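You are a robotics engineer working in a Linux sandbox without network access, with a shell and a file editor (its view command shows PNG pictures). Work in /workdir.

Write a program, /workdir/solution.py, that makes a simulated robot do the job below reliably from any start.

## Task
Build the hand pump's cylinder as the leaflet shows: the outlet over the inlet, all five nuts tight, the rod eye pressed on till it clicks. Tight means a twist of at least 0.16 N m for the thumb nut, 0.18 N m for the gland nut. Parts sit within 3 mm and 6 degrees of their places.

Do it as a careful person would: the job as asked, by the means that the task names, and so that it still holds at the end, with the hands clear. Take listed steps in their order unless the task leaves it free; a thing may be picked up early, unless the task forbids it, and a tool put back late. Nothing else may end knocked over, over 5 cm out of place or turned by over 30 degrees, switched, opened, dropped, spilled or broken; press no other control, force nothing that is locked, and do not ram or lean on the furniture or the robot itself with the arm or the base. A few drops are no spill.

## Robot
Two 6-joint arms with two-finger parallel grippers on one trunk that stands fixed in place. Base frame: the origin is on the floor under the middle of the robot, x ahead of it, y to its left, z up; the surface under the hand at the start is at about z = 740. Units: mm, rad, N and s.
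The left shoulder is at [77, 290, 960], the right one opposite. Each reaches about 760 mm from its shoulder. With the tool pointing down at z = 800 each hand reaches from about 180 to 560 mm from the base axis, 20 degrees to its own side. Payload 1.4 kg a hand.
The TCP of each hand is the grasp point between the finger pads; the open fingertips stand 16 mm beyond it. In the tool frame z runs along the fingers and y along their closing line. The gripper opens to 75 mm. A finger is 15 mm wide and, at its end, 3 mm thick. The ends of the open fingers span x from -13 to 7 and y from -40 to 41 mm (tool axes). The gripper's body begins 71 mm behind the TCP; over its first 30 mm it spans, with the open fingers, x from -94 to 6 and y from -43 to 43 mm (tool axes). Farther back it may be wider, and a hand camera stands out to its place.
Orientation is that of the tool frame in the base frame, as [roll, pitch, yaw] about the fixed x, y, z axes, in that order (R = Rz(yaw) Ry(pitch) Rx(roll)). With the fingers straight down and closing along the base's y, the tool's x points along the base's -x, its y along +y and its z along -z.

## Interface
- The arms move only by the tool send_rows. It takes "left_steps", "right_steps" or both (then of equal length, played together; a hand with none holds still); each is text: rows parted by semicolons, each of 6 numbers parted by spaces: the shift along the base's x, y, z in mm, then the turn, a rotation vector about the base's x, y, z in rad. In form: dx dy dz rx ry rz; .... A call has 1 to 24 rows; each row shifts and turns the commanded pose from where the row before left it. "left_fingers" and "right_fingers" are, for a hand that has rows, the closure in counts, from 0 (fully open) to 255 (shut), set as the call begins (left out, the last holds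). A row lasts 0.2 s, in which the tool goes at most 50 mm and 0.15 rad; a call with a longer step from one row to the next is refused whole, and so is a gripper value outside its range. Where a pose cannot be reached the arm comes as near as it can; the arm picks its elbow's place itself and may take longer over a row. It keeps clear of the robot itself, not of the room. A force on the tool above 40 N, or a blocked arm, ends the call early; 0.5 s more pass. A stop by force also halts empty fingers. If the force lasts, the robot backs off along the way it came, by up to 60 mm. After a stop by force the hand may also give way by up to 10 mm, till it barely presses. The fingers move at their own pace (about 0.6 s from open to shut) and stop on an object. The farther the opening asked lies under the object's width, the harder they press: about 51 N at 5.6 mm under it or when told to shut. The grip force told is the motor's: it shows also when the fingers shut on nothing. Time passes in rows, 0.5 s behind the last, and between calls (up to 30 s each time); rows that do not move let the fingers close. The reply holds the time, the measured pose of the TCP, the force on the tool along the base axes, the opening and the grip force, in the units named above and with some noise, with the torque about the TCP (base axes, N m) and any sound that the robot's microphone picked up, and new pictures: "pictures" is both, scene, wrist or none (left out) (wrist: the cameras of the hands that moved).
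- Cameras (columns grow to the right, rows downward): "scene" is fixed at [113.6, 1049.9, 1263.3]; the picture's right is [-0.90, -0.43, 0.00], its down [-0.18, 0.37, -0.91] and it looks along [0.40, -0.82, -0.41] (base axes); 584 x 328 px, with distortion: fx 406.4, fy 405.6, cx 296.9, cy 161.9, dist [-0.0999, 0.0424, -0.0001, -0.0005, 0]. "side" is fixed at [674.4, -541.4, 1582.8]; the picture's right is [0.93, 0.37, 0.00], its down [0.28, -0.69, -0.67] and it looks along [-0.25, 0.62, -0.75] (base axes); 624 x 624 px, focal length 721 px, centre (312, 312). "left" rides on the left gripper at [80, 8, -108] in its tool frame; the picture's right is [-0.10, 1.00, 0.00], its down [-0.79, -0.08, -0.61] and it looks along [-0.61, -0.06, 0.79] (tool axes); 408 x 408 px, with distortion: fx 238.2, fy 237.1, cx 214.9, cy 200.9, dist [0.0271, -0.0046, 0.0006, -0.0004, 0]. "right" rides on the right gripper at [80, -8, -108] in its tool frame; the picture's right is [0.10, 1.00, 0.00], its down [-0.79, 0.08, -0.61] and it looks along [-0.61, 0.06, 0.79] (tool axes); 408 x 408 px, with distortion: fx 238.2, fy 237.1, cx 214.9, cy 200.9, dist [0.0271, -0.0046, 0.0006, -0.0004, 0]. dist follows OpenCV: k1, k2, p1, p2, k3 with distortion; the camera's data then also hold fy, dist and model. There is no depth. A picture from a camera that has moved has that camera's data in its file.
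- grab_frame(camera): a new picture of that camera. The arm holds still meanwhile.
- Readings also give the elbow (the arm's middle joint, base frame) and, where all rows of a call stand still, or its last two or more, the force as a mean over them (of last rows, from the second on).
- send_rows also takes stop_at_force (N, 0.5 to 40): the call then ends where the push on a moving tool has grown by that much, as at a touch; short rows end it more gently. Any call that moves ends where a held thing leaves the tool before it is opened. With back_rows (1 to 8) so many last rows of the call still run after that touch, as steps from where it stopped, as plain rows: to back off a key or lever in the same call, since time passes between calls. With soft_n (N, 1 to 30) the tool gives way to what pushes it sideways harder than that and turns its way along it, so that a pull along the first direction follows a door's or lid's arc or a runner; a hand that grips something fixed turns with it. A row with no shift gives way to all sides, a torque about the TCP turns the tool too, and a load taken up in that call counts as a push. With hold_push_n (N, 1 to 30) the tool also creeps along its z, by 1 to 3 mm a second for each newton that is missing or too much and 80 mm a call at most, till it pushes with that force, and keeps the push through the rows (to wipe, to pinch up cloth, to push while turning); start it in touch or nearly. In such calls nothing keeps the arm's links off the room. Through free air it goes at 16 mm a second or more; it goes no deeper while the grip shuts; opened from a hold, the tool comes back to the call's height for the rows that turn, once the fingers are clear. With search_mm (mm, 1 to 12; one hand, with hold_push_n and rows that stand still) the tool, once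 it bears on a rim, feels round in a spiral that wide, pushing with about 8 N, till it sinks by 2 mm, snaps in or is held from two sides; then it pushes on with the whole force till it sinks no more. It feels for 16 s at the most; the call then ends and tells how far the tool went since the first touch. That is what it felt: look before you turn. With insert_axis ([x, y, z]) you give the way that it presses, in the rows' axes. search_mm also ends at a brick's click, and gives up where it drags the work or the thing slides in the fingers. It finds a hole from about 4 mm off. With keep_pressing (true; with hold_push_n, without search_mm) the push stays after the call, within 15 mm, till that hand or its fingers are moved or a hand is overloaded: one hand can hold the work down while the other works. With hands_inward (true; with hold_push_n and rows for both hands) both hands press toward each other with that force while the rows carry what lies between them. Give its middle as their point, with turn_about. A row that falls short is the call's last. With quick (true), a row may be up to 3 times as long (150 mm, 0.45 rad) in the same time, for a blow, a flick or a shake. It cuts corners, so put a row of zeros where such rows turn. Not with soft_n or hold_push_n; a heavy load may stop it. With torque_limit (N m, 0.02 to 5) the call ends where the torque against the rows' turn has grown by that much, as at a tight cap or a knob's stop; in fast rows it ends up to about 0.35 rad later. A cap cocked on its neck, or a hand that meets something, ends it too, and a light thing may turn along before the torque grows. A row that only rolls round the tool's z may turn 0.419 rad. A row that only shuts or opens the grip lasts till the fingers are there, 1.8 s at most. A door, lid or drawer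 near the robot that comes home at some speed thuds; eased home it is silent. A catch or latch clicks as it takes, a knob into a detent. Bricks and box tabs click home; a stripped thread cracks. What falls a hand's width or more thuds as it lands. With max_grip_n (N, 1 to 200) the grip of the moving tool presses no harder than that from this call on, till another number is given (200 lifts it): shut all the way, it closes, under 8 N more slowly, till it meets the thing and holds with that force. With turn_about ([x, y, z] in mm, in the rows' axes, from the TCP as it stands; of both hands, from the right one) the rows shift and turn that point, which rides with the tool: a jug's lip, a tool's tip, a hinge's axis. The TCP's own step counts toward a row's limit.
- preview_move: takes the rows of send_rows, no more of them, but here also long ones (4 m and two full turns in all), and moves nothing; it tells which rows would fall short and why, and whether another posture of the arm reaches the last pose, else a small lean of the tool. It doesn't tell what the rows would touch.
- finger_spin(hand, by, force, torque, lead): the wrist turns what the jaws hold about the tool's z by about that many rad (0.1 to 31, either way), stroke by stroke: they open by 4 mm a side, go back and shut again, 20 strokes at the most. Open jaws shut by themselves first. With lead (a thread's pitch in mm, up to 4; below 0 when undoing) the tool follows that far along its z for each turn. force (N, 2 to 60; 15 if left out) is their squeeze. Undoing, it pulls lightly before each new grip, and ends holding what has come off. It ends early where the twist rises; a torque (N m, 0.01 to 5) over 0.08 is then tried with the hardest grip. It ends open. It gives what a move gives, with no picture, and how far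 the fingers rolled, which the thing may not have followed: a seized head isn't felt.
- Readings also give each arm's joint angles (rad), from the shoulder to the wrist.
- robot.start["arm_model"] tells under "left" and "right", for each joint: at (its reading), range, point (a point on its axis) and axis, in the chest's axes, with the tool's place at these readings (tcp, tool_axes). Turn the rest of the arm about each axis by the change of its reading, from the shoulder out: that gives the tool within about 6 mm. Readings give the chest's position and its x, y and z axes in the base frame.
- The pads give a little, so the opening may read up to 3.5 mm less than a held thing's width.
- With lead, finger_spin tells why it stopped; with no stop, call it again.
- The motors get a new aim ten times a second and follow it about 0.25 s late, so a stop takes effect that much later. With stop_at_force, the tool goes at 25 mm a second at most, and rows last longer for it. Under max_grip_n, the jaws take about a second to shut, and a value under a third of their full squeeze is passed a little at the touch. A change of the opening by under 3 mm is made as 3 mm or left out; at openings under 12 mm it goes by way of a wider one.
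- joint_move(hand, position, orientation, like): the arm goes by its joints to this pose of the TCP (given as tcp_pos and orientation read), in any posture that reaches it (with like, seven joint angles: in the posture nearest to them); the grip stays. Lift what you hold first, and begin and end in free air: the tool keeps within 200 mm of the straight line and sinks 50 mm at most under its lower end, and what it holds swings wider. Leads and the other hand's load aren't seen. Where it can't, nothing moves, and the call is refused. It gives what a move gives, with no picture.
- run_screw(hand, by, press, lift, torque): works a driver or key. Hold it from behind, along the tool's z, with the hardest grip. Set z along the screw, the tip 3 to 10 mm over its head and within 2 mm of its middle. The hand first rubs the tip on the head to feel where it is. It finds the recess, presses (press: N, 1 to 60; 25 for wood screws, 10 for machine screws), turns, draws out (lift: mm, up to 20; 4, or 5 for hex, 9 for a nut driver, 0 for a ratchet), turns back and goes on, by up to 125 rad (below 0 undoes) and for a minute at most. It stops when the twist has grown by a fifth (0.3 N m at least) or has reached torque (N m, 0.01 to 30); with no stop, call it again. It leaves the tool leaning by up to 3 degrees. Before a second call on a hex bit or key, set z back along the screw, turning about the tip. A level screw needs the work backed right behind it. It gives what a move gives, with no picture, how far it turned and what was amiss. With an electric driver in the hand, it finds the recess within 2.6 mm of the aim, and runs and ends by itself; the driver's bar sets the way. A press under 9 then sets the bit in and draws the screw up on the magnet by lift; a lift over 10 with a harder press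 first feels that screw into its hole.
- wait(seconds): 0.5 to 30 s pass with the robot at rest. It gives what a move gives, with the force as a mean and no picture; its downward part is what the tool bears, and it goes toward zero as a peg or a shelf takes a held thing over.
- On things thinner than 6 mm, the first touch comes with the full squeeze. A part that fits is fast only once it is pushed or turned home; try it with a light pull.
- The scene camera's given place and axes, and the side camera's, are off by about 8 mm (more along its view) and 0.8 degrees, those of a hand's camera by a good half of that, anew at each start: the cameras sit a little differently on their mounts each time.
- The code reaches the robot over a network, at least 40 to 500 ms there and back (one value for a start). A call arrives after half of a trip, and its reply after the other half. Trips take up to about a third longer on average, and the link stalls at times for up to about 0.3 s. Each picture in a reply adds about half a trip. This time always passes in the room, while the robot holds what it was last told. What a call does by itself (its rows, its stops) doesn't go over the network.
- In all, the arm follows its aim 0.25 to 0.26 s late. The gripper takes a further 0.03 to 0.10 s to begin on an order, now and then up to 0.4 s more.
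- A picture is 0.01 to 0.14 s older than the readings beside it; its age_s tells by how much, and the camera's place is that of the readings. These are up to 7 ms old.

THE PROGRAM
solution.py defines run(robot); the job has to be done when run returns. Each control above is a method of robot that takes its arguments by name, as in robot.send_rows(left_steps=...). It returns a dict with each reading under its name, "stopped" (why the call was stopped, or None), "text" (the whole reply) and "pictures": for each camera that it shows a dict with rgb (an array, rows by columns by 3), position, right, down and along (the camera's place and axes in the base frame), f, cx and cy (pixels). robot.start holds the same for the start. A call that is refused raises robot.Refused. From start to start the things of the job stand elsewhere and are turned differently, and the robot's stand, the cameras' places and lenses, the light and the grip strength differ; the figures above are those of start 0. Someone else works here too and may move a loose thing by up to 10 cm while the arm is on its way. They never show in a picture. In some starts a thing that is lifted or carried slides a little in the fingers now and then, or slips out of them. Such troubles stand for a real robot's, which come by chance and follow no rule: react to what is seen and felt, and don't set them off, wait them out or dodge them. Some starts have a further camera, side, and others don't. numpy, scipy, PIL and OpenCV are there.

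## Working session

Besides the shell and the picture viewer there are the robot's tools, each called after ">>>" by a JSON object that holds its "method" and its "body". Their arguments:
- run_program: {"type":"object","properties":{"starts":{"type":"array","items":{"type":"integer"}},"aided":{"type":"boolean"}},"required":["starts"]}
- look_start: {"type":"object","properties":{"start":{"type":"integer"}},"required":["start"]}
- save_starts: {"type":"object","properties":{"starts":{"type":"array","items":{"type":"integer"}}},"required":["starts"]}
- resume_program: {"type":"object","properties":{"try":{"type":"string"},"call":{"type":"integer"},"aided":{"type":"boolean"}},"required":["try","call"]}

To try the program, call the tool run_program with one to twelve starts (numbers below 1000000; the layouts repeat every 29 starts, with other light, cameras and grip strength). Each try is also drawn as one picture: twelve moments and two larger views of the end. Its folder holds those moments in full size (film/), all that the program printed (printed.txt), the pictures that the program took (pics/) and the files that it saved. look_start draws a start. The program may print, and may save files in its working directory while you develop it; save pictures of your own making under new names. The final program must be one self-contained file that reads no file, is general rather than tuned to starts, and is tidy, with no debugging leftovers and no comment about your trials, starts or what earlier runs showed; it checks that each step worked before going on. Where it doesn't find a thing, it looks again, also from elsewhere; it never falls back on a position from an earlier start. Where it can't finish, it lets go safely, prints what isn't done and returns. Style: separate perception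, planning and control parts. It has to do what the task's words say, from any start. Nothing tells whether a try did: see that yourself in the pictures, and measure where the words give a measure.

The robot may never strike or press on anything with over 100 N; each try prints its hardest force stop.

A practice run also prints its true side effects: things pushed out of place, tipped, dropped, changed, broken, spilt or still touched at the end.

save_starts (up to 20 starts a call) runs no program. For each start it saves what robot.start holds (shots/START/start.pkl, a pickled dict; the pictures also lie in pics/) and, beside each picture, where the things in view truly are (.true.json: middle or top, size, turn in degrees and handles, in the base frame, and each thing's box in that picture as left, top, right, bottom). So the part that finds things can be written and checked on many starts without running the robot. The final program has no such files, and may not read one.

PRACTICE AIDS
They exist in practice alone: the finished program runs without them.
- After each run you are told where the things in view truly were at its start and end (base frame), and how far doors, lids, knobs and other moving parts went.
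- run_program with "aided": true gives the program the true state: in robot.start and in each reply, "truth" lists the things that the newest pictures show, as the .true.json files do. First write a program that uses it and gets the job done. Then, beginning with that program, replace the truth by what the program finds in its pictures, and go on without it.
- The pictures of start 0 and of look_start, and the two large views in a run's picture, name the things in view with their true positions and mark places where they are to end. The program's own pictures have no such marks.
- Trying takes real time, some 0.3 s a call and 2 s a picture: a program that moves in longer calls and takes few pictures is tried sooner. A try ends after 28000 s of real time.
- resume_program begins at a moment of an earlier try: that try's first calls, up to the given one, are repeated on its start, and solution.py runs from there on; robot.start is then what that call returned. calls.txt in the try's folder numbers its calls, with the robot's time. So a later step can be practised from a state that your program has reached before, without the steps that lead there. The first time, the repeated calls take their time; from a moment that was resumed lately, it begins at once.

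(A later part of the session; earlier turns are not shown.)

```bash
cd /workdir && cat src/d_detect.py
```

```text
# ======================================================================================
# Perception: the search for the parts
# ======================================================================================

CELL = 2.0
GRID = np.stack(np.meshgrid(np.arange(130, 900, CELL), np.arange(-600, 760, CELL), TABLE, indexing="ij"), -1)[:, :, 0]
Guess = namedtuple("Guess", "score kind pose")


def tint(rgb):
    """Red over green and green over blue, as logarithms."""
    return -np.diff(np.log(rgb + 6.0), axis=-1)


def cell_of(points):
    index = np.round((np.asarray(points)[..., :2] - GRID[0, 0, :2]) / CELL).astype(int)
    return tuple(np.moveaxis(np.clip(index, 0, np.array(GRID.shape[:2]) - 1), -1, 0))


def square(half, step):
    ticks = np.arange(-half, half + 0.1, step)
    return np.array([(x, y, 0) for x in ticks for y in ticks])


def largest_patch(mask):
    labels, count = ndimage.label(mask)
    return labels == 1 + np.bincount(labels.ravel())[1:].argmax() if count else mask


def middle_value(layers):
    """The median over the first axis, leaving out NaN; 0 where nothing else is left."""
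    ordered, count = np.sort(layers, 0), np.isfinite(layers).sum(0, keepdims=True)
    pair = [np.take_along_axis(ordered, np.maximum(k, 0), 0)[0] for k in ((count - 1) // 2, count // 2)]
    return np.nan_to_num((pair[0] + pair[1]) / 2)


class Sight:
    """A view made ready for a search: its camera, its true colours, and the pixels still unexplained."""

    def __init__(self, world, view, white):
        self.view, self.camera, self.colours = view, world.camera_of(view), view.smooth / np.float32(white)
        self.past_hand = view.past_hand(world.arms[view.hand].mount())
        free = self.past_hand.astype(np.uint8)
        solids = [(apply(world.pose_of(thing), shape.surface(8.0)), shape.opaque and thing.kind != "board")
                  for thing in world.things for shape in thing.shapes]
        for points, filled in solids + [(solid.surface(30.0), True) for solid in world.fixtures]:
            ahead = (points - origin(self.camera)) @ self.camera[:3, 2] > 30
            if filled and ahead.sum() > 2:
                cv2.fillConvexPoly(free, cv2.convexHull(view.pixels(self.camera, points[ahead]).astype(np.int32)), 0)
        for thing in world.every("board") + world.every("barrel"):
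            at = view.pixels(self.camera, bare_outline(view, self.camera, thing.shapes, world.pose_of(thing), 1).points)
            free[tuple(at[view.inside(at)].round().astype(int).T[::-1])] = 0
        self.free = ndimage.binary_erosion(free, iterations=3)
        self.clutter = cv2.GaussianBlur(view.edge_maps().max(0) * self.free / np.float32(255), (0, 0), 5)

    def distance_to(self, point):
        """How far the camera is from a point; infinite if the picture does not show it."""
        pixel, offset = self.view.pixels(self.camera, point), point - origin(self.camera)
        shown = self.view.inside(pixel, 10) and self.past_hand[int(pixel[1]), int(pixel[0])]
        return norm(offset) if shown and offset @ self.camera[:3, 2] > 30 else np.inf

    def from_above(self, image, mask, height=0.0):
        """An image's values on the grid; NaN outside the mask and where the sight is too flat."""
        pixels = self.view.pixels(self.camera, GRID + height * EZ)
        shown = sample(mask.astype(np.float32), pixels) > 0.99
        values = sample(image, pixels)
        values[~shown | (norm(GRID - origin(self.camera)) > 2.4 * (self.camera[2, 3] - TABLE))] = np.nan
        return values

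    def contrasts(self):
        """How much the picture changes round each pixel, beyond its grain."""
        fine, coarse = (cv2.GaussianBlur(self.colours, (0, 0), sigma) for sigma in (1.0, 3.0))
        return cv2.GaussianBlur(np.minimum(View.contrast(fine, coarse), 0.2) * self.free, (0, 0), 3)

    def evidence(self, shapes, poses):
        """For like-turned poses near each other, the sum and the count of their outline's edge evidence."""
        middle = poses[len(poses) // 2]
        outline = bare_outline(self.view, self.camera, shapes, middle, 3.5)
        outline = Outline(*(rows[::1 + len(rows) // 90] for rows in outline))
        pixels = self.view.pixels(self.camera, outline.points + (origin(poses) - origin(middle))[:, None])
        at = tuple(np.moveaxis(np.clip(np.round(pixels).astype(int), 0, self.view.size - 1), -1, 0)[::-1])
        evidence = self.view.edge_evidence(pixels, self.view.projected(self.camera, outline)[1])
        return ((evidence - 0.4 * self.clutter[at]) * self.free[at]).sum(1), self.free[at].sum(1)

    def colour_of(self, kind, T):
        """The tint of what lies at a pose, and its brightness against what is round it."""
        centre = SURFACE[kind].mean(0)
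        inside, outside = (sample(self.colours, self.view.pixels(self.camera, points)[None])[0] for points in (
            apply(T, centre + (0.9 if kind == "barrel seal" else 0.75) * (SURFACE[kind] - centre)),
            apply(T, centre) + about(EZ, np.arange(20)) @ EX * (np.ptp(SURFACE[kind], axis=0).max() / 2 + 14)))
        return np.r_[np.median(tint(inside), 0), np.log((np.median(inside.max(1)) + 6) / (np.median(outside.max(1)) + 6))]

    def wood_rim(self):
        """The pixels at which the largest wood-coloured patch on the table borders on something else."""
        free = self.past_hand.copy()
        places = self.view.on_plane(self.camera, np.argwhere(free)[:, ::-1], TABLE)
        free[free] = (abs(places[:, :2] - [500, 0]) < [370, 620]).all(1)
        colours = cv2.GaussianBlur(self.colours, (0, 0), 1.0)
        wood = free & (norm((tint(colours) - [0.34, 0.42]) / [0.14, 0.22]) < 1) & (colours[..., 0] > 45)
        patch = largest_patch(ndimage.binary_opening(wood, iterations=3))
        if not patch.any() or np.percentile(colours[patch, 0], 70) < 1.2 * np.percentile(colours[free, 2], 70):
            return np.zeros((0, 2))
        rim = cv2.findContours(patch.astype(np.uint8), cv2.RETR_EXTERNAL, cv2.CHAIN_APPROX_NONE)[0][0][:, 0]
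        hull, inner = cv2.convexHull(rim), ndimage.binary_erosion(free, iterations=3)
        return np.array([p for p in rim[::4].astype(float) if inner[int(p[1]), int(p[0])]
                         and cv2.pointPolygonTest(hull, tuple(p), True) < 2.5]).reshape(-1, 2)


def nearest_sights(sights, point, count):
    nearest = sorted(sights, key=lambda sight: sight.distance_to(point))[:count]
    return [sight for sight in nearest if sight.distance_to(point) < 750]


def ranked(guesses):
    return sorted(guesses, key=lambda guess: -guess.score)


def scan(sights, kind, poses, shapes=None):
    """The best of like-turned poses, by the edges under its outline in all sights."""
    total, count = np.sum([sight.evidence(shapes or SHAPES[kind], poses) for sight in sights], 0)
    score = total / (count + 25)
    return Guess(score.max(), kind, poses[score.argmax()])


def discoloured(sights, guess):
    """How far the colour at a guess lies from its kind's."""
    if guess.kind not in COLOURS:
        return 0.0
    colour = np.median([sight.colour_of(guess.kind, guess.pose) for sight in sights], 0)
    return norm((colour - np.clip(colour, *COLOURS[guess.kind])) * [1.5, 1, 0.5])


def attitudes(kind, tilts, step):
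    """The ways a part may be turned with its axis at these angles to the vertical, in steps of degrees."""
    spins = (0, 45, 90, 135) if kind == "eye" else (0,)
    return [Rotation.from_euler("ZYZ", (azimuth, tilt, spin), degrees=True).as_matrix()
            for tilt in tilts if tilt <= 90 or kind not in TWO_WAY
            for azimuth in range(0, 360 if 0 < tilt < 180 else 1, step) for spin in spins]


class Finder:
    """Finds things in views, and enters them in the world."""

    def __init__(self, world):
        self.world, self.white = world, dict.fromkeys(SIDE, 1.0)

    def sights(self, views):
        return [Sight(self.world, view, self.white[view.hand]) for view in views]

    def review(self, views, things):
        """Learns from earlier views of these things; gives their fits."""
        present, fits = dict(self.world.readings), []
        for view in views:
            self.world.note(view.hand, view.reading)
            fits += [self.world.measure(view, thing) for thing in things]
        for hand, reading in present.items():
            self.world.note(hand, reading)
        return [fit for fit in fits if fit]

    def balance(self, views):
        """Takes each camera's colour cast from the grey table."""
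        for hand in SIDE:
            sights = [Sight(self.world, view, 1.0) for view in views if view.hand == hand]
            colours = np.vstack([sight.from_above(sight.colours, sight.past_hand)[110:290:4, 100:500:4].reshape(-1, 3)
                                 for sight in sights])
            colours = colours[colours.min(1) > 25]
            for _ in range(3):
                off = norm(tint(colours) - np.median(tint(colours), 0))
                colours = colours[off <= np.percentile(off, 70)]
            self.white[hand] = colours.mean(0) / colours.mean()

    def find_board(self, views):
        """Finds the board by its colour; this also brings the arms' errors down to a few mm."""
        world, seen = self.world, []
        for sight in self.sights(views):
            rim = sight.wood_rim()
            if len(rim) > 30:
                points = sight.view.on_plane(sight.camera, rim, TABLE + BOARD_TOP)[:, :2].astype(np.float32)
                seen.append((abs(cv2.contourArea(points) / (230 * 190) - 1), sight.view, rim, cv2.minAreaRect(points)))
        seen = sorted((one for one in seen if one[0] < 0.5 and max(one[3][1]) < 280), key=lambda one: one[0])
        if {view.hand for _, view, _, _ in seen} != set(SIDE):
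            return
        centre, sides, angle = seen[0][3]
        start = pose([*centre, TABLE], about(EZ, np.radians(angle + 90 * (sides[0] < sides[1]))))
        board, present = world.add("board", start, [40, 40, 0.3], 0.001, 0.2), dict(world.readings)
        for _, view, rim, _ in seen:
            world.note(view.hand, view.reading)
            T, camera = world.pose_of(board), world.camera_of(view)
            G, blur = world.gradient_in_view(view, board, origin(T)), np.diag([3.0, 3, 5, 0.02, 0.02, 0.015]) ** 2
            root = np.linalg.cholesky(G @ world.covariance @ G.T + blur)

            def misfit(x):
                points = view.on_plane(inverse(nudged(T, root @ x)) @ camera, rim, BOARD_TOP)
                return np.r_[(abs(points[:, :2]) - [115, 95]).max(1) / 4, x / 2]

            fit = least_squares(misfit, np.zeros(6), loss="soft_l1")
            if np.median(abs(fit.fun)) < 0.7 and norm(fit.x) < 5:
                J = fit.jac[:-6] @ np.linalg.inv(root)
                information = np.linalg.solve(np.eye(6) + J.T @ J @ blur, J.T @ J)
                world.correct(G, information, information @ root @ fit.x)
        world.readings = present
        self.review(views, [board])

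    def map_table(self, views):
        """Finds how far the grey top extends, and the bright leaflet that stands on it."""
        layers = np.array([sight.from_above(sight.colours, sight.past_hand) for sight in self.sights(views)])
        picture = cv2.GaussianBlur(middle_value(layers), (0, 0), 1.5)
        level, grey = picture.mean(-1), norm(tint(picture)) < 0.2
        level /= np.median(level[grey & (level > 25)])
        top = grey & (level > 0.25)
        top[cell_of(apply(self.world.the("board").local, square(120, 1.0) * [1, 0.85, 1]))] = True
        top = ndimage.binary_fill_holes(largest_patch(ndimage.binary_opening(top, iterations=3)))
        self.world.table_room = CELL * ndimage.distance_transform_edt(top)
        bright = (level > 1.3) & (norm(tint(picture) - 0.07) < 0.2)
        for thing in self.world.things:
            bright &= norm(GRID - origin(thing.local)) > 0.85 * np.ptp(thing.surface[:, :2], axis=0).max()
        step = np.stack([ndimage.gaussian_filter(np.log(level + 0.1), 2.0, order) for order in ((1, 0), (0, 1))], -1)
        rim = bright & ndimage.binary_dilation(~bright & grey & (level > 0.4), iterations=2) & (norm(step) > 0.025)
        points, normals, best = GRID[rim], np.c_[unit(step[rim]), np.zeros(rim.sum())], (0, None)
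        for R in about(EZ, np.radians(np.arange(-80, 81.0))):
            local = points[normals @ R[:, 0] > 0.95] @ R
            lined = abs(local[:, None, 0] - np.arange(300, 950, 2.0)) < 3
            if lined.sum(0).max() > best[0]:
                best = lined.sum(0).max(), R, local[lined[:, lined.sum(0).argmax()]]
        if best[0] > 40:
            _, R, edge = best
            front, (first, last) = edge[:, 0].mean(), np.percentile(edge[:, 1], [2, 98])
            self.world.fixtures = [Solid([R @ [front + x, y, TABLE + z] for x, z in LEAFLET_SECTION
                                          for y in (first - 12, max(last, first + LEAFLET_WIDTH) + 12)])]

    def enter(self, views, guess):
        """Adds a thing to the world; one that is near a resting pose is taken to be in it."""
        world, kind, T = self.world, guess.kind, guess.pose
        axis, middle = T[:3, 2], apply(T, MIDDLE[kind])
        rest = min(np.radians(RESTS.get(kind, (0,))), key=lambda tilt: abs(tilt - tilt_of(T)))
        flat = abs(rest - tilt_of(T)) < (0.1 if abs(world.off_board(middle)) < 16 else 0.2) and kind != "eye"
        if flat:
            R = turn_between(axis, unit(axis * [1, 1, 0]) * np.sin(rest) + EZ * np.cos(rest)) @ axes(T)
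            T = world.resting(kind, R, middle)
            if middle[2] > apply(T, MIDDLE[kind])[2] + 4:
                T = pose(middle - R @ MIDDLE[kind], R)
        thing = world.add(kind, T, [2, 2, 0.3 if flat and kind not in SEALS else 0.8], 0.002 if flat else 0.06, 0.05)
        self.review(views, [thing])
        return thing

    def guess_large(self, views, kind, tilts=(0,), near=None):
        """The likeliest pose of a large part: first by what is round its axis, then by its corners and pipe."""
        sights, world, shapes = self.sights(views), self.world, SHAPES[kind]
        axial = [shape for shape in shapes if isinstance(shape, Tube) and not origin(shape.frame).any()]
        guesses = [Guess(0.0, kind, pose())]
        for place in GRID[12::24, 12::24].reshape(-1, 3):
            places = place + square(24, 2 if tilts == (0,) else 4)
            places = places[world.table_room[cell_of(places)] > 15]
            seeing = nearest_sights(sights, place, 4)
            if len(places) and seeing and (near is None or norm((place - near)[:2]) < 220):
                best = ranked(scan(seeing, kind, world.resting(kind, R, places), axial)
                              for R in attitudes(kind, tilts, 6))[0]
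                guesses.append(best._replace(score=best.score - discoloured(seeing, best)))
        if len(axial) == len(shapes) or len(guesses) < 7:
            return ranked(guesses)[0]
        best = ranked(scan(nearest_sights(sights, origin(T), 4) or sights, kind,
                           pose(origin(T) + square(6, 2), about(EZ, yaw)))
                      for _, _, T in ranked(guesses)[:6] for yaw in np.radians(np.arange(0, 90, 4)))[0]
        pipes = [shape for shape in shapes if isinstance(shape, Tube) and shape.frame[2, 2] < 0.5]
        quarters = best.pose @ pose(R=about(EZ, np.arange(4) * np.pi / 2))
        return best._replace(pose=ranked(scan(sights, kind, T[None], pipes) for T in quarters)[0].pose)

    def spots(self, views):
        """The places on the table where something small and unexplained lies, the clearest first."""
        layers = [sight.from_above(sight.contrasts(), sight.free | ~ndimage.binary_opening(~sight.free, iterations=5),
                                   12) for sight in self.sights(views)]
        contrast = cv2.GaussianBlur(middle_value(np.array(layers)), (0, 0), 1.5)
        contrast -= np.median(contrast[(self.world.table_room > 20) & (contrast > 0)])
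        peaks = (contrast == ndimage.maximum_filter(contrast, 17)) & (contrast > 0.008) & (self.world.table_room > 24)
        return GRID[peaks][np.argsort(-contrast[peaks])][:24] + 12 * EZ

    def explained(self, place):
        return any(norm((apply(self.world.pose_of(thing), thing.surface) - place)[:, :2]).min() < 8
                   or norm((self.world.middle_of(thing) - place)[:2]) < np.ptp(thing.surface[:, 1]) / 2
                   for thing in self.world.things if thing.kind != "board" and thing.carrier is None)

    def settled(self, sights, guess):
        """A guess fitted to all sights at once, and scored by how much of its outline then lies on edges."""
        T, shapes = guess.pose, SHAPES[guess.kind]
        for shift, tilt in ((2.0, 0.15), (1.0, 0.08), (0.7, 0.04), (0.5, 0.02)):
            pivot, spread = apply(T, MIDDLE[guess.kind]), np.diag([shift] * 3 + [tilt] * 3) ** 2
            outlines = [(sight, self.world.outline(sight.view, shapes, T, spacing=2.0)) for sight in sights]
            fits = [refined(sight.view, sight.camera, outline, pivot, spread, np.zeros(6))
                    for sight, outline in outlines if len(outline.points) > 8]
            information, pull = np.linalg.inv(spread), np.zeros(6)
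            for fit in fits:
                damping = np.linalg.inv(np.eye(6) + fit.information @ np.diag([0.25] * 3 + [0] * 3))
                information, pull = information + damping @ fit.information, pull + damping @ fit.pull
            T = nudged(pose(pivot), np.linalg.solve(information, pull)) @ pose(-pivot) @ T
        score = sum(fit.quality * fit.count for fit in fits) / (sum(fit.count for fit in fits) + 15 * len(sights))
        return Guess(score - discoloured(sights, guess._replace(pose=T)), guess.kind, T)

    def guess_small(self, views, place):
        """The likeliest small part and its pose at a place."""
        world, guesses = self.world, [Guess(0.0, None, None)]
        views = sorted(views, key=lambda view: norm(origin(world.camera_of(view)) - place)
                       + 1000 * ~view.inside(view.pixels(world.camera_of(view), place)))
        sights = nearest_sights(self.sights(views[:7]), place, 3)
        for kind in set(PARTS) - set(LARGE) if sights else ():
            poses = world.resting(kind, np.eye(3), place + square(30 if kind == "barrel seal" else 15, 1.5))
            first = ranked(scan(sights, kind, shifted(poses, lift * EZ)) for lift in (0, 4, 8))[0]
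            if discoloured(sights, first) > 0.35:
                continue
            middle, tries = apply(first.pose, MIDDLE[kind]), [(first, 0.0)]
            if kind in RESTS:
                leaning = [(22, 45, 68), (112, 135, 158)] * int(abs(world.off_board(middle)) < 20)
                places = middle + square(9 if kind == "eye" else 6, 1.5)
                tries = [(guess, 0.02 * (len(tilts) > 1) + 0.02 * (tilts != ((90,) if kind == "eye" else (0,))))
                         for tilts in [(tilt,) for tilt in RESTS[kind]] + leaning
                         for guess in ranked(scan(sights, kind, world.resting(kind, R, places))
                                             for R in attitudes(kind, tilts, 20))[:4 if kind == "eye" else 1]]
            for guess, doubt in tries:
                guess = self.settled(sights, guess)
                guesses.append(guess._replace(score=guess.score - doubt))
        self.dbg = ranked(guesses)
        return ranked(guesses)[0]
```

```bash
cd /workdir && cat src/e_plan.py src/f_control.py src/g_task.py
```

```text
# ======================================================================================
# Planning: clearance, paths and grasps
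# ======================================================================================

# How a part is taken: the point between the pads (y > 0: by its wall), its width there, how far
# the fingertips go past that point, the squeeze, and the angles between its axis and the fingers.
Grip = namedtuple("Grip", "point width depth squeeze angles")
UP_TO_50 = (0, 10, 20, 30, 38, 44, 50)
GRIPS = {
    "ball": Grip((0, 0, 9.3), 19, 4.5, 25, UP_TO_50),
    "barrel seal": Grip((0, 25.7, 2), 5.4, 3.0, 15, UP_TO_50),
    "barrel": Grip((0, 0, 108), 54, 7, 45, (20, 30, 40, 50, 60, 70, 80)),
    "piston": Grip((0, 0, 135), 10, 10, 50, (10, 20, 30, 40, 50, 60, 70)),
    "disc": Grip((0, 0, 2), 38, 3.0, 12, UP_TO_50),
    "head": Grip((0, 0, 28.5), 20, 8, 60, UP_TO_50),
    "thumb nut": Grip((0, 0, 9.5), 22, 5.5, 35, UP_TO_50),
    "gland seal": Grip((0, 0, 2.5), 20, 2.5, 12, UP_TO_50),
    "gland nut": Grip((0, 0, 10), 29, 6.5, 35, UP_TO_50),
    "buffer": Grip((0, 0, 5.5), 24, 3.5, 18, UP_TO_50),
    "eye": Grip((0, 0, 9), 18, 6, 50, UP_TO_50),
}
AZIMUTHS = np.radians(np.arange(-180, 180, 10.0))
STAND = [block((-200, 170), (-440, 440), (0, 862)), block((-200, 95), (-150, 150), (0, 955))] + [
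    Tube(74, -200, 40, frame=pose(arm_base(hand))) for hand in SIDE]
JOINT_MARGIN = 0.035  # kept from the limits, for the commands that lead the joints
TRAVEL_MARGIN = 12.0

Grasp = namedtuple("Grasp", "hand tool hold opening cost")  # hold: the part's pose in the tool frame


class NoWay(Exception):
    """A step cannot be planned or did not work."""


def link_spheres(hand, q):
    """Spheres along the arm's links, for each row of joint angles."""
    points = chain(hand, q)[0]
    t = np.linspace(0, 1, 6)[:, None]
    centres = np.concatenate([points[..., a, None, :] * (1 - t) + points[..., a + 1, None, :] * t
                              for a in (2, 3)], -2)
    return centres, np.full(centres.shape[-2], 45.0)


class Planner:
    """Works on the world's model alone; it moves nothing."""

    def __init__(self, world):
        self.world, self.random = world, np.random.default_rng(1)
        self.fixtures = []  # solids in the base frame, such as the leaflet
        self.table = None  # the outline of the table's top

    def joints(self, hand, T):
        return self.world.arms[hand].joints(T)

    def obstacle_distance(self, points, skip):
        distance = np.min([points[:, 2] - TABLE] + [solid.distance(points) for solid in self.fixtures], 0)
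        for thing in self.world.things:
            if thing not in skip:
                T = self.world.pose_of(thing)
                extent = apply(T, thing.surface)
                near = ((points > extent.min(0) - 45) & (points < extent.max(0) + 45)).all(1).nonzero()[0]
                local = apply(inverse(T), points[near])
                distance[near] = np.min([distance[near]] + [s.distance(local) for s in thing.shapes], 0)
        return distance

    def robot_distance(self, hand, centres, radii):
        """The least distance of spheres from the trunk and from the other arm, less a safety gap."""
        other = next(name for name in SIDE if name != hand)
        parts = link_spheres(other, self.world.readings[other].joints)[0]
        palm = apply(self.world.pose_of(other), [[0, 0, -10], [-44, 0, -70], [40, 0, -115], [-44, 0, -140]])
        gaps = norm(centres[..., None, :] - np.vstack([parts, palm])).min(-1) - 85
        trunk = np.min([part.distance(centres.reshape(-1, 3)) for part in STAND], 0).reshape(gaps.shape)
        return (np.minimum(gaps, trunk) - radii).min(-1)

    def clearance(self, hand, q, width, skip=(), carried=None):
        """For each row of joint angles, how far hand, arm and carried points stay from all else.

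        The fingertips may come close to what lies under them.
        """
        q = np.atleast_2d(q)
        spheres, tools = hand_spheres(hand, width), self.world.arms[hand].tool(q)
        skip = list(skip) + self.world.held_by(hand)
        if carried is not None:
            spheres = np.vstack([spheres, np.c_[carried, np.zeros(len(carried))]])
        links, link_radii = link_spheres(hand, q)
        centres = np.concatenate([apply(tools, spheres[:, :3]), links], 1)
        radii = np.r_[spheres[:, 3], link_radii]
        gaps = self.obstacle_distance(centres.reshape(-1, 3), skip).reshape(len(q), -1) - radii
        tips = np.flatnonzero(spheres[:, 2] > 5)
        raised = self.obstacle_distance(centres[:, tips].reshape(-1, 3) + 6 * EZ, skip).reshape(len(q), -1)
        gaps[:, tips] = np.where(gaps[:, tips] > 0.2, raised, gaps[:, tips] - 0.2)
        coarse = np.r_[0, np.flatnonzero(radii > 15), np.flatnonzero(radii == 6)[::3]]
        return np.minimum(gaps.min(1), self.robot_distance(hand, centres[:, coarse], radii[coarse]))

    def carried(self, hand):
        held = self.world.held_by(hand)
        return apply(held[0].local, held[0].surface) if held else None

    def route(self, hand, start, goal, width):
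        """Joint angles to pass through from start to goal, clear of everything."""
        carried = self.carried(hand)
        ends = np.minimum(self.clearance(hand, [start, goal], width, carried=carried) - 1, TRAVEL_MARGIN)

        def sweep(a, b):
            return abs(b - a) @ [500, 450, 400, 250, 220, 70]

        def is_clear(a, b):
            q = a + np.linspace(0, 1, 2 + int(sweep(a, b) / 18))[:, None] * (b - a)
            needed = np.minimum(np.minimum(ends[0] + 0.05 * sweep(start, q), ends[1] + 0.05 * sweep(goal, q)),
                                TRAVEL_MARGIN)
            return (self.clearance(hand, q, width, carried=carried) >= needed).all()

        nodes, known = np.array([start, goal]), {}
        for scatter in (0.0, 0.12, 0.25, 0.4, 0.6):
            if scatter:
                t = self.random.choice([0, 0, 0.3, 0.5, 0.7, 1, 1], (60, 1))
                new = start + t * (goal - start) + scatter * self.random.normal([0, -0.8, 0, 0, 0, 0], 0.7, (60, 6))
                new = new[joint_room(new) > JOINT_MARGIN]
                nodes = np.vstack([nodes, new[self.clearance(hand, new, width, carried=carried) > 20][:20]])
            lengths = sweep(nodes[:, None], nodes[None]) + 40
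            for _ in range(60):
                for (i, j), clear in known.items():
                    lengths[i, j] = lengths[j, i] = lengths[i, j] if clear else np.inf
                before = shortest_path(lengths, indices=1, return_predecessors=True)[1]
                if before[0] < 0:
                    break
                order = [0]
                while order[-1] != 1:
                    order.append(before[order[-1]])
                for leg in zip(order, order[1:]):
                    if leg not in known:
                        known[leg] = is_clear(*nodes[list(leg)])
                    if not known[leg]:
                        break
                else:
                    return nodes[order]
        raise NoWay(f"no clear path for the {hand} arm")

    def column_cost(self, hand, tools, rise, width, skip=(), least=1.5):
        """The cost of coming straight down to each tool pose from so far above; infinite if it cannot."""
        q = self.joints(hand, shifted(tools[:, None], np.array([0, 0.15, 0.45, 1])[:, None] * rise * EZ))
        room, cost = joint_room(q).min(1), np.full(len(tools), np.inf)
        able = np.flatnonzero(room > JOINT_MARGIN)
        if len(able):
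            gap = self.clearance(hand, q[able].reshape(-1, 6), width, skip).reshape(len(able), -1).min(1)
            awkward = 0.5 * abs(q[able, 0, 4] - np.pi / 2) + 0.15 * abs(q[able, 0, 5])
            price = 3 * np.exp(-room[able] / 0.06) + 6 * np.exp(-np.maximum(gap, 0) / 3.5) + awkward
            cost[able] = np.where(gap > least, price, np.inf)
        return cost

    def floor_under(self, point):
        """The height of the table or of the board at a point."""
        local = apply(inverse(self.world.pose_of(self.world.the("board"))), point)
        return TABLE + BOARD_TOP * (abs(local[..., :2]) < [115, 95]).all(-1)

    def grasps(self, hand, thing, angles, T=None, skip=()):
        """The ways to take a thing (as it lies, or at T) with the fingers at these angles to its axis."""
        grip, T = GRIPS[thing.kind], self.world.pose_of(thing) if T is None else T
        level = np.arctan2(T[2, 1], T[2, 0]) if T[2, 2] < 0.99 else 0.0
        azimuth, angle = (a.ravel() for a in np.meshgrid(AZIMUTHS + level, np.radians(angles)))
        R = axes(T) @ tool_axes(azimuth, angle)
        points = apply(T, about(EZ, azimuth) @ np.array(grip.point, float))
        usable = (R[:, 2, 2] < -0.1) & (abs(R[:, 2, 1]) < 0.2)
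        R, points = R[usable], points[usable]
        along = -0.5 - np.clip(R[:, 2, 0] / 0.5, -1, 1) * (4 if grip.depth < 4 else 1.5)
        corner = np.minimum(*((x - along) * R[:, 2, 0] for x in FINGER[0, 1:3])) - 3 * abs(R[:, 2, 1])
        depth = np.minimum(grip.depth, (points[:, 2] + corner - self.floor_under(points) - 0.8) / -R[:, 2, 2])
        tools = pose(points, R) @ pose(np.c_[-along, 0 * along, depth - 16])
        found = []
        for spare, price in ((14, 0.0), (7, 0.7)):
            opening = min(grip.width + spare, 75)
            cost = self.column_cost(hand, tools, 35, opening, [thing, *skip]) + price + 0.6 * (1 + R[:, 2, 2])
            found += [Grasp(hand, tools[i], inverse(tools[i]) @ T, opening, cost[i])
                      for i in np.flatnonzero(np.isfinite(cost) & (depth > 0))]
        return sorted(found, key=lambda grasp: grasp.cost)

    def placings(self, kind, hold, goal):
        """The tool poses that put a held part at the goal, or as good as there."""
        if kind == "ball":
            centre = apply(hold, SHAPES[kind][0].centre)
            R = tool_axes(AZIMUTHS[:, None], np.radians([-10, 0, 15, 30])).reshape(-1, 3, 3)
            return pose(apply(goal, SHAPES[kind][0].centre), R) @ pose(-centre)
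        spins = np.zeros(1) if kind == "head" and goal[2, 3] > TABLE + 20 else AZIMUTHS
        return pose(origin(goal), about(EZ, spins) @ axes(goal)) @ inverse(hold)


# ======================================================================================
# Control: moving a soft arm whose joints stick
# ======================================================================================

STIFFNESS = np.array([80.0, 80.0, 80.0, 40.0, 10.0, 10.0])  # N m per rad between command and reading
SHAKE = np.array([0.009, 0.026, 0.024, 0.018, 0.018, 0.017])  # just enough to free each joint


def read_pose(reply, hand):
    return pose(reply[hand + "_tcp_pos"], Rotation.from_euler("xyz", reply[hand + "_orientation"]).as_matrix())


def row_lengths(hand, q, speed, spin):
    """How many rows each step of a joint path takes at so many mm and rad a row."""
    T = forward(hand, q)
    turns = turn_vector(axes(T[1:]) @ np.swapaxes(axes(T[:-1]), -1, -2))
    return np.maximum(norm(np.diff(origin(T), axis=0)) / speed, norm(turns) / spin)


def paced(hand, corners, speed, spin=0.125):
    """One set of joint angles a row along a path, easing out at its end."""
    q = np.vstack([np.linspace(a, b, 6, endpoint=False) for a, b in zip(corners, corners[1:])] + [corners[-1]])
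    done = np.r_[0, np.cumsum(np.maximum(row_lengths(hand, q, speed, spin), norm(np.diff(q, axis=0)) / 0.2) + 1e-9)]
    left, step = [0.0], min(1.0, 2.5 / speed)
    while left[-1] + step < done[-1]:
        left.append(left[-1] + step)
        step = min(1.0, 2.5 * step)
    return np.stack([np.interp(done[-1] - np.array(left[::-1]), done, joint) for joint in q.T], -1)


class Arm:
    """Drives one arm. Each command leads the wanted joint angles by the friction learnt so far."""

    def __init__(self, robot, world, hand):
        self.robot, self.world, self.hand, self.model = robot, world, hand, world.arms[hand]
        self.lead = np.array([[-6, -22, -18, -13, -13, -13], [6, 17, 15, 13, 13, 13]]) / 1000
        self.way, self.aim, self.view = np.ones(6), read_pose(robot.start, hand), None
        self.take(robot.start)

    def take(self, reply):
        measured = read_pose(reply, self.hand)
        if "commanded pose is now the measured" in reply.get("text", ""):
            self.aim = measured
        q = joints_for(self.hand, measured)
        self.lag = np.nan_to_num(joints_for(self.hand, self.aim) - q)
        self.reply, self.width = reply, reply[self.hand + "_grip_width"]
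        reading = Reading(q, np.tanh(self.lag / 0.005), self.width)
        self.world.note(self.hand, reading)
        if self.hand in (reply.get("pictures") or {}):
            self.view = View(self.hand, reply["pictures"][self.hand], reading)

    def tool(self):
        return self.world.pose_of(self.hand)

    def joints(self):
        reading = self.world.readings[self.hand]
        return reading.joints + self.model.values[self.model.BACKLASH] * reading.slack

    def send(self, commands, opening=None, look=False, **options):
        """Sends joint commands, one a row; gives why the robot stopped, if it did."""
        commands = np.clip(commands, JOINT_LOW, JOINT_HIGH)
        commands[:, 2] = np.maximum(commands[:, 2], 0.3)
        poses, stride = [self.aim], 3 if options.get("quick") else 1
        for T in forward(self.hand, commands):
            step = motion_between(poses[-1], T)
            count = 1 + int(max(norm(step[:3]) / 49, norm(step[3:]) / 0.148) / stride)
            poses += list(nudged(poses[-1], np.arange(1, count + 1)[:, None] / count * step))
        if opening is not None:
            options[self.hand + "_fingers"] = int(np.clip(round(255 * (1 - opening / 75)), 0, 255))
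        for first in range(1, len(poses), 24):
            rows, aim = [], self.aim
            for T in poses[first:first + 24]:
                step = motion_between(aim, T)  # the robot keeps 0.1 mm and 0.01 degree of each step
                step = np.r_[step[:3].round(1), np.radians(np.degrees(step[3:]).round(2))]
                rows.append(" ".join(f"{value:.7f}" for value in step))
                aim = nudged(aim, step)
            pictures = "wrist" if look and first + 24 >= len(poses) else "none"
            reply = self.robot.send_rows(**{self.hand + "_steps": ";".join(rows)}, pictures=pictures, **options)
            self.aim = aim
            self.take(reply)
            stopped = reply["stopped"]
            if "out of reach" in reply["text"]:
                self.hold_here()
                stopped = "out of reach"
            if stopped:
                if look:
                    self.take(self.robot.send_rows(**{self.hand + "_steps": "0 0 0 0 0 0"}, pictures="wrist"))
                return stopped
        return None

    def hold_here(self):
        """Makes the measured pose the commanded one."""
        self.aim = read_pose(self.reply, self.hand)
        self.take(self.robot.joint_move(hand=self.hand, position=list(origin(self.aim)),
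                                        orientation=list(self.reply[self.hand + "_orientation"])))

    def led(self, path):
        """The commands for a joint path, and how far each joint has run since it last reversed."""
        way, furthest, run, commands = self.way, self.joints(), np.zeros(6), []
        for q in path:
            ahead = (q - furthest) * way
            reverses = ahead < -0.002
            run = np.where(reverses, -ahead, run + np.maximum(ahead, 0))
            way, furthest = np.where(reverses, -way, way), np.where(reverses | (ahead > 0), q, furthest)
            lead = np.where(way > 0, self.lead[1], self.lead[0])
            commands.append(q + lead - self.model.values[self.model.BACKLASH] * way)
        self.way = way
        return np.array(commands), run

    def drive(self, path, free=True, look=False, force=0.0, **options):
        """Runs along a joint path, bearing down with a force. On a free way it learns the friction."""
        commands, run = self.led(path)
        commands -= force * jacobian(self.hand, path[-1])[2] / 1000 / STIFFNESS
        stopped = self.send(np.vstack([commands] + [commands[-1:]] * look), look=look, **options)
        side, joint = (self.way > 0).astype(int), np.arange(6)
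        surprise = self.lag - self.lead[side, joint]
        if free and not stopped and abs(surprise).max() < 0.02:
            self.lead[side, joint] += 0.4 * np.clip(surprise, -0.008, 0.008) * (run > 0.012)
        return stopped

    def straight(self, T):
        """The joint angles along the straight line to a pose; at a limit the tool leans instead."""
        motion = motion_between(self.tool(), T)
        steps = np.linspace(0, 1, 2 + int(norm(motion[:3]) / 8 + norm(motion[3:]) / 0.08))
        poses = nudged(self.tool(), steps[:, None] * motion)
        q = self.model.joints(poses)
        for k in np.flatnonzero(joint_room(q) < 0.005):
            q[k] = self.model.nearest_joints(poses[k], q[k - 1] if k else self.joints())
        return q

    def line(self, T, speed=12.0, **options):
        return self.drive(paced(self.hand, self.straight(T), speed), **options)

    def rise(self, height, speed=12.0, **options):
        return self.line(shifted(self.tool(), height * EZ), speed, **options)

    def poise(self, T, onward, **options):
        """Comes to a pose with each joint already running the way that the move onward needs."""
        q = self.model.joints(T)
        ahead = self.model.joints(onward) - q
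        way = np.where(abs(ahead) > 0.006, np.sign(ahead), [1, 1, -1, 1, 1, 1])
        run_up = way * [0.013, 0.016, 0.016, 0.02, 0.024, 0.02]
        return self.drive(q - np.array([1, 1, 0.6, 0.25, 0])[:, None] * run_up, **options)

    def set_grip(self, opening, squeeze=None, look=False):
        options = {} if squeeze is None else {"max_grip_n": squeeze}
        self.send(joints_for(self.hand, self.aim)[None], opening, look, **options)

    def look(self):
        """A picture from where the hand is, learnt from; gives the fits."""
        self.send(joints_for(self.hand, self.aim)[None], look=True)
        return self.world.observe(self.view)

    def press(self, poses, force, shake=0.0, **options):
        """Commands poses, one a row, with a force added, and shakes the joints so that they yield."""
        q = self.model.joints(np.asarray(poses))
        push = jacobian(self.hand, q[-1])[:3].T @ force / 1000 / STIFFNESS
        swing = (-1.0) ** np.arange(len(q))[:, None] * np.minimum(1, np.arange(len(q))[::-1] / 3)[:, None]
        self.way = np.where(push != 0, np.sign(push), self.way)
        return self.send(q + push + self.lead.mean(0) + shake * swing * SHAKE * [1, 1, -1, 1, 1, 1], **options)


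# ======================================================================================
# The task
# ======================================================================================

HOVER = 32.0


class Hands:
    """Taking, carrying and letting go, with either arm."""

    def __init__(self, robot):
        self.robot, self.world = robot, World(MOUNTS)
        self.planner = Planner(self.world)
        self.arms = {hand: Arm(robot, self.world, hand) for hand in SIDE}

    def travel_to(self, hand, q, **options):
        arm = self.arms[hand]
        corners = self.planner.route(hand, arm.joints(), q, max(arm.width, options.get("opening") or 0))
        stopped = arm.drive(paced(hand, corners, 38.0), **options)
        if stopped:
            raise NoWay(f"the {hand} arm was stopped on its way: {stopped}")

    def travel(self, hand, T, **options):
        self.travel_to(hand, self.planner.joints(hand, T), **options)

    def park(self, hand):
        point = arm_base(hand) + about(EZ, 0.35 * SIDE[hand]) @ [200, 0, 10]
        self.travel(hand, pose(point, tool_axes(0.35 * SIDE[hand])))

    def descend(self, arm, goal, start, tolerance, attempts=3, look=False):
        """Comes down to goal() from so far above, and again from there until it is near enough."""
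        bias = np.zeros(3)
        for attempt in range(attempts):
            arm.poise(shifted(goal(), bias + start * EZ), shifted(goal(), bias))
            arm.line(shifted(goal(), bias), 6.0, look=look)
            if look:
                self.world.observe(arm.view)
            miss = origin(arm.tool()) - origin(goal())
            if max(norm(miss[:2]), abs(miss[2]) - 0.6) < tolerance * (1 + attempt / attempts) or attempt == attempts - 1:
                return miss
            bias -= np.clip(miss, -2, 2) / (attempt + 2)
            arm.rise(start)

    def take(self, thing, grasp):
        arm, world, grip = self.arms[grasp.hand], self.world, GRIPS[thing.kind]

        def goal():
            return world.pose_of(thing) @ inverse(grasp.hold)

        world.loosen(thing, [1.5, 1.5, 0])
        self.travel(grasp.hand, shifted(goal(), HOVER * EZ), opening=grasp.opening, look=True)
        fit = world.observe(arm.view, fingers=True)[thing]
        print("  hover", thing.kind, fit and (fit.quality.round(2), fit.surprise.round(1)))
        miss = self.descend(arm, goal, 22, 1.6)
        hold = inverse(arm.tool()) @ world.pose_of(thing)
        arm.set_grip(0, grip.squeeze)
        print("  miss", miss, "width", arm.width)
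        axis = unit(hold[:3, 2] * [1, 0, 1])
        hold = pose(origin(hold), turn_between(hold[:3, 2], axis) @ axes(hold))
        hold[1, 3] = grasp.hold[1, 3]
        world.place(thing, hold, [0.7, 0.4, 0.6], 0.012, 0.012, carrier=grasp.hand)
        arm.rise(HOVER, 8.0, look=True)
        fit = world.observe(arm.view)[thing]
        print("  held", fit and (fit.quality.round(2), fit.surprise.round(1)), motion_between(hold, thing.local), arm.width)

    def choose(self, thing, goals, rise, hands=tuple(SIDE), angles=None):
        """The best grasp and the placing that goes with it, among goals with their prices."""
        best, grip = (np.inf, None, None), GRIPS[thing.kind]
        for hand in hands:
            seen = set()
            for grasp in self.planner.grasps(hand, thing, angles or grip.angles):
                key = (grasp.hold[:3, 2 if thing.kind != "head" else 0] * 20).round().tobytes(), round(grasp.hold[2, 2], 2)
                if key in seen or grasp.cost > best[0]:
                    continue
                seen.add(key)
                for goal, price in goals:
                    tools = self.planner.placings(thing.kind, grasp.hold, goal)
                    cost = self.planner.column_cost(hand, tools, rise - goal[2, 3], grip.width + 5, [thing])
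                    cost += grasp.cost + price
                    if cost.min() < best[0]:
                        best = cost.min(), grasp, tools[cost.argmin()] @ grasp.hold
        return best
```

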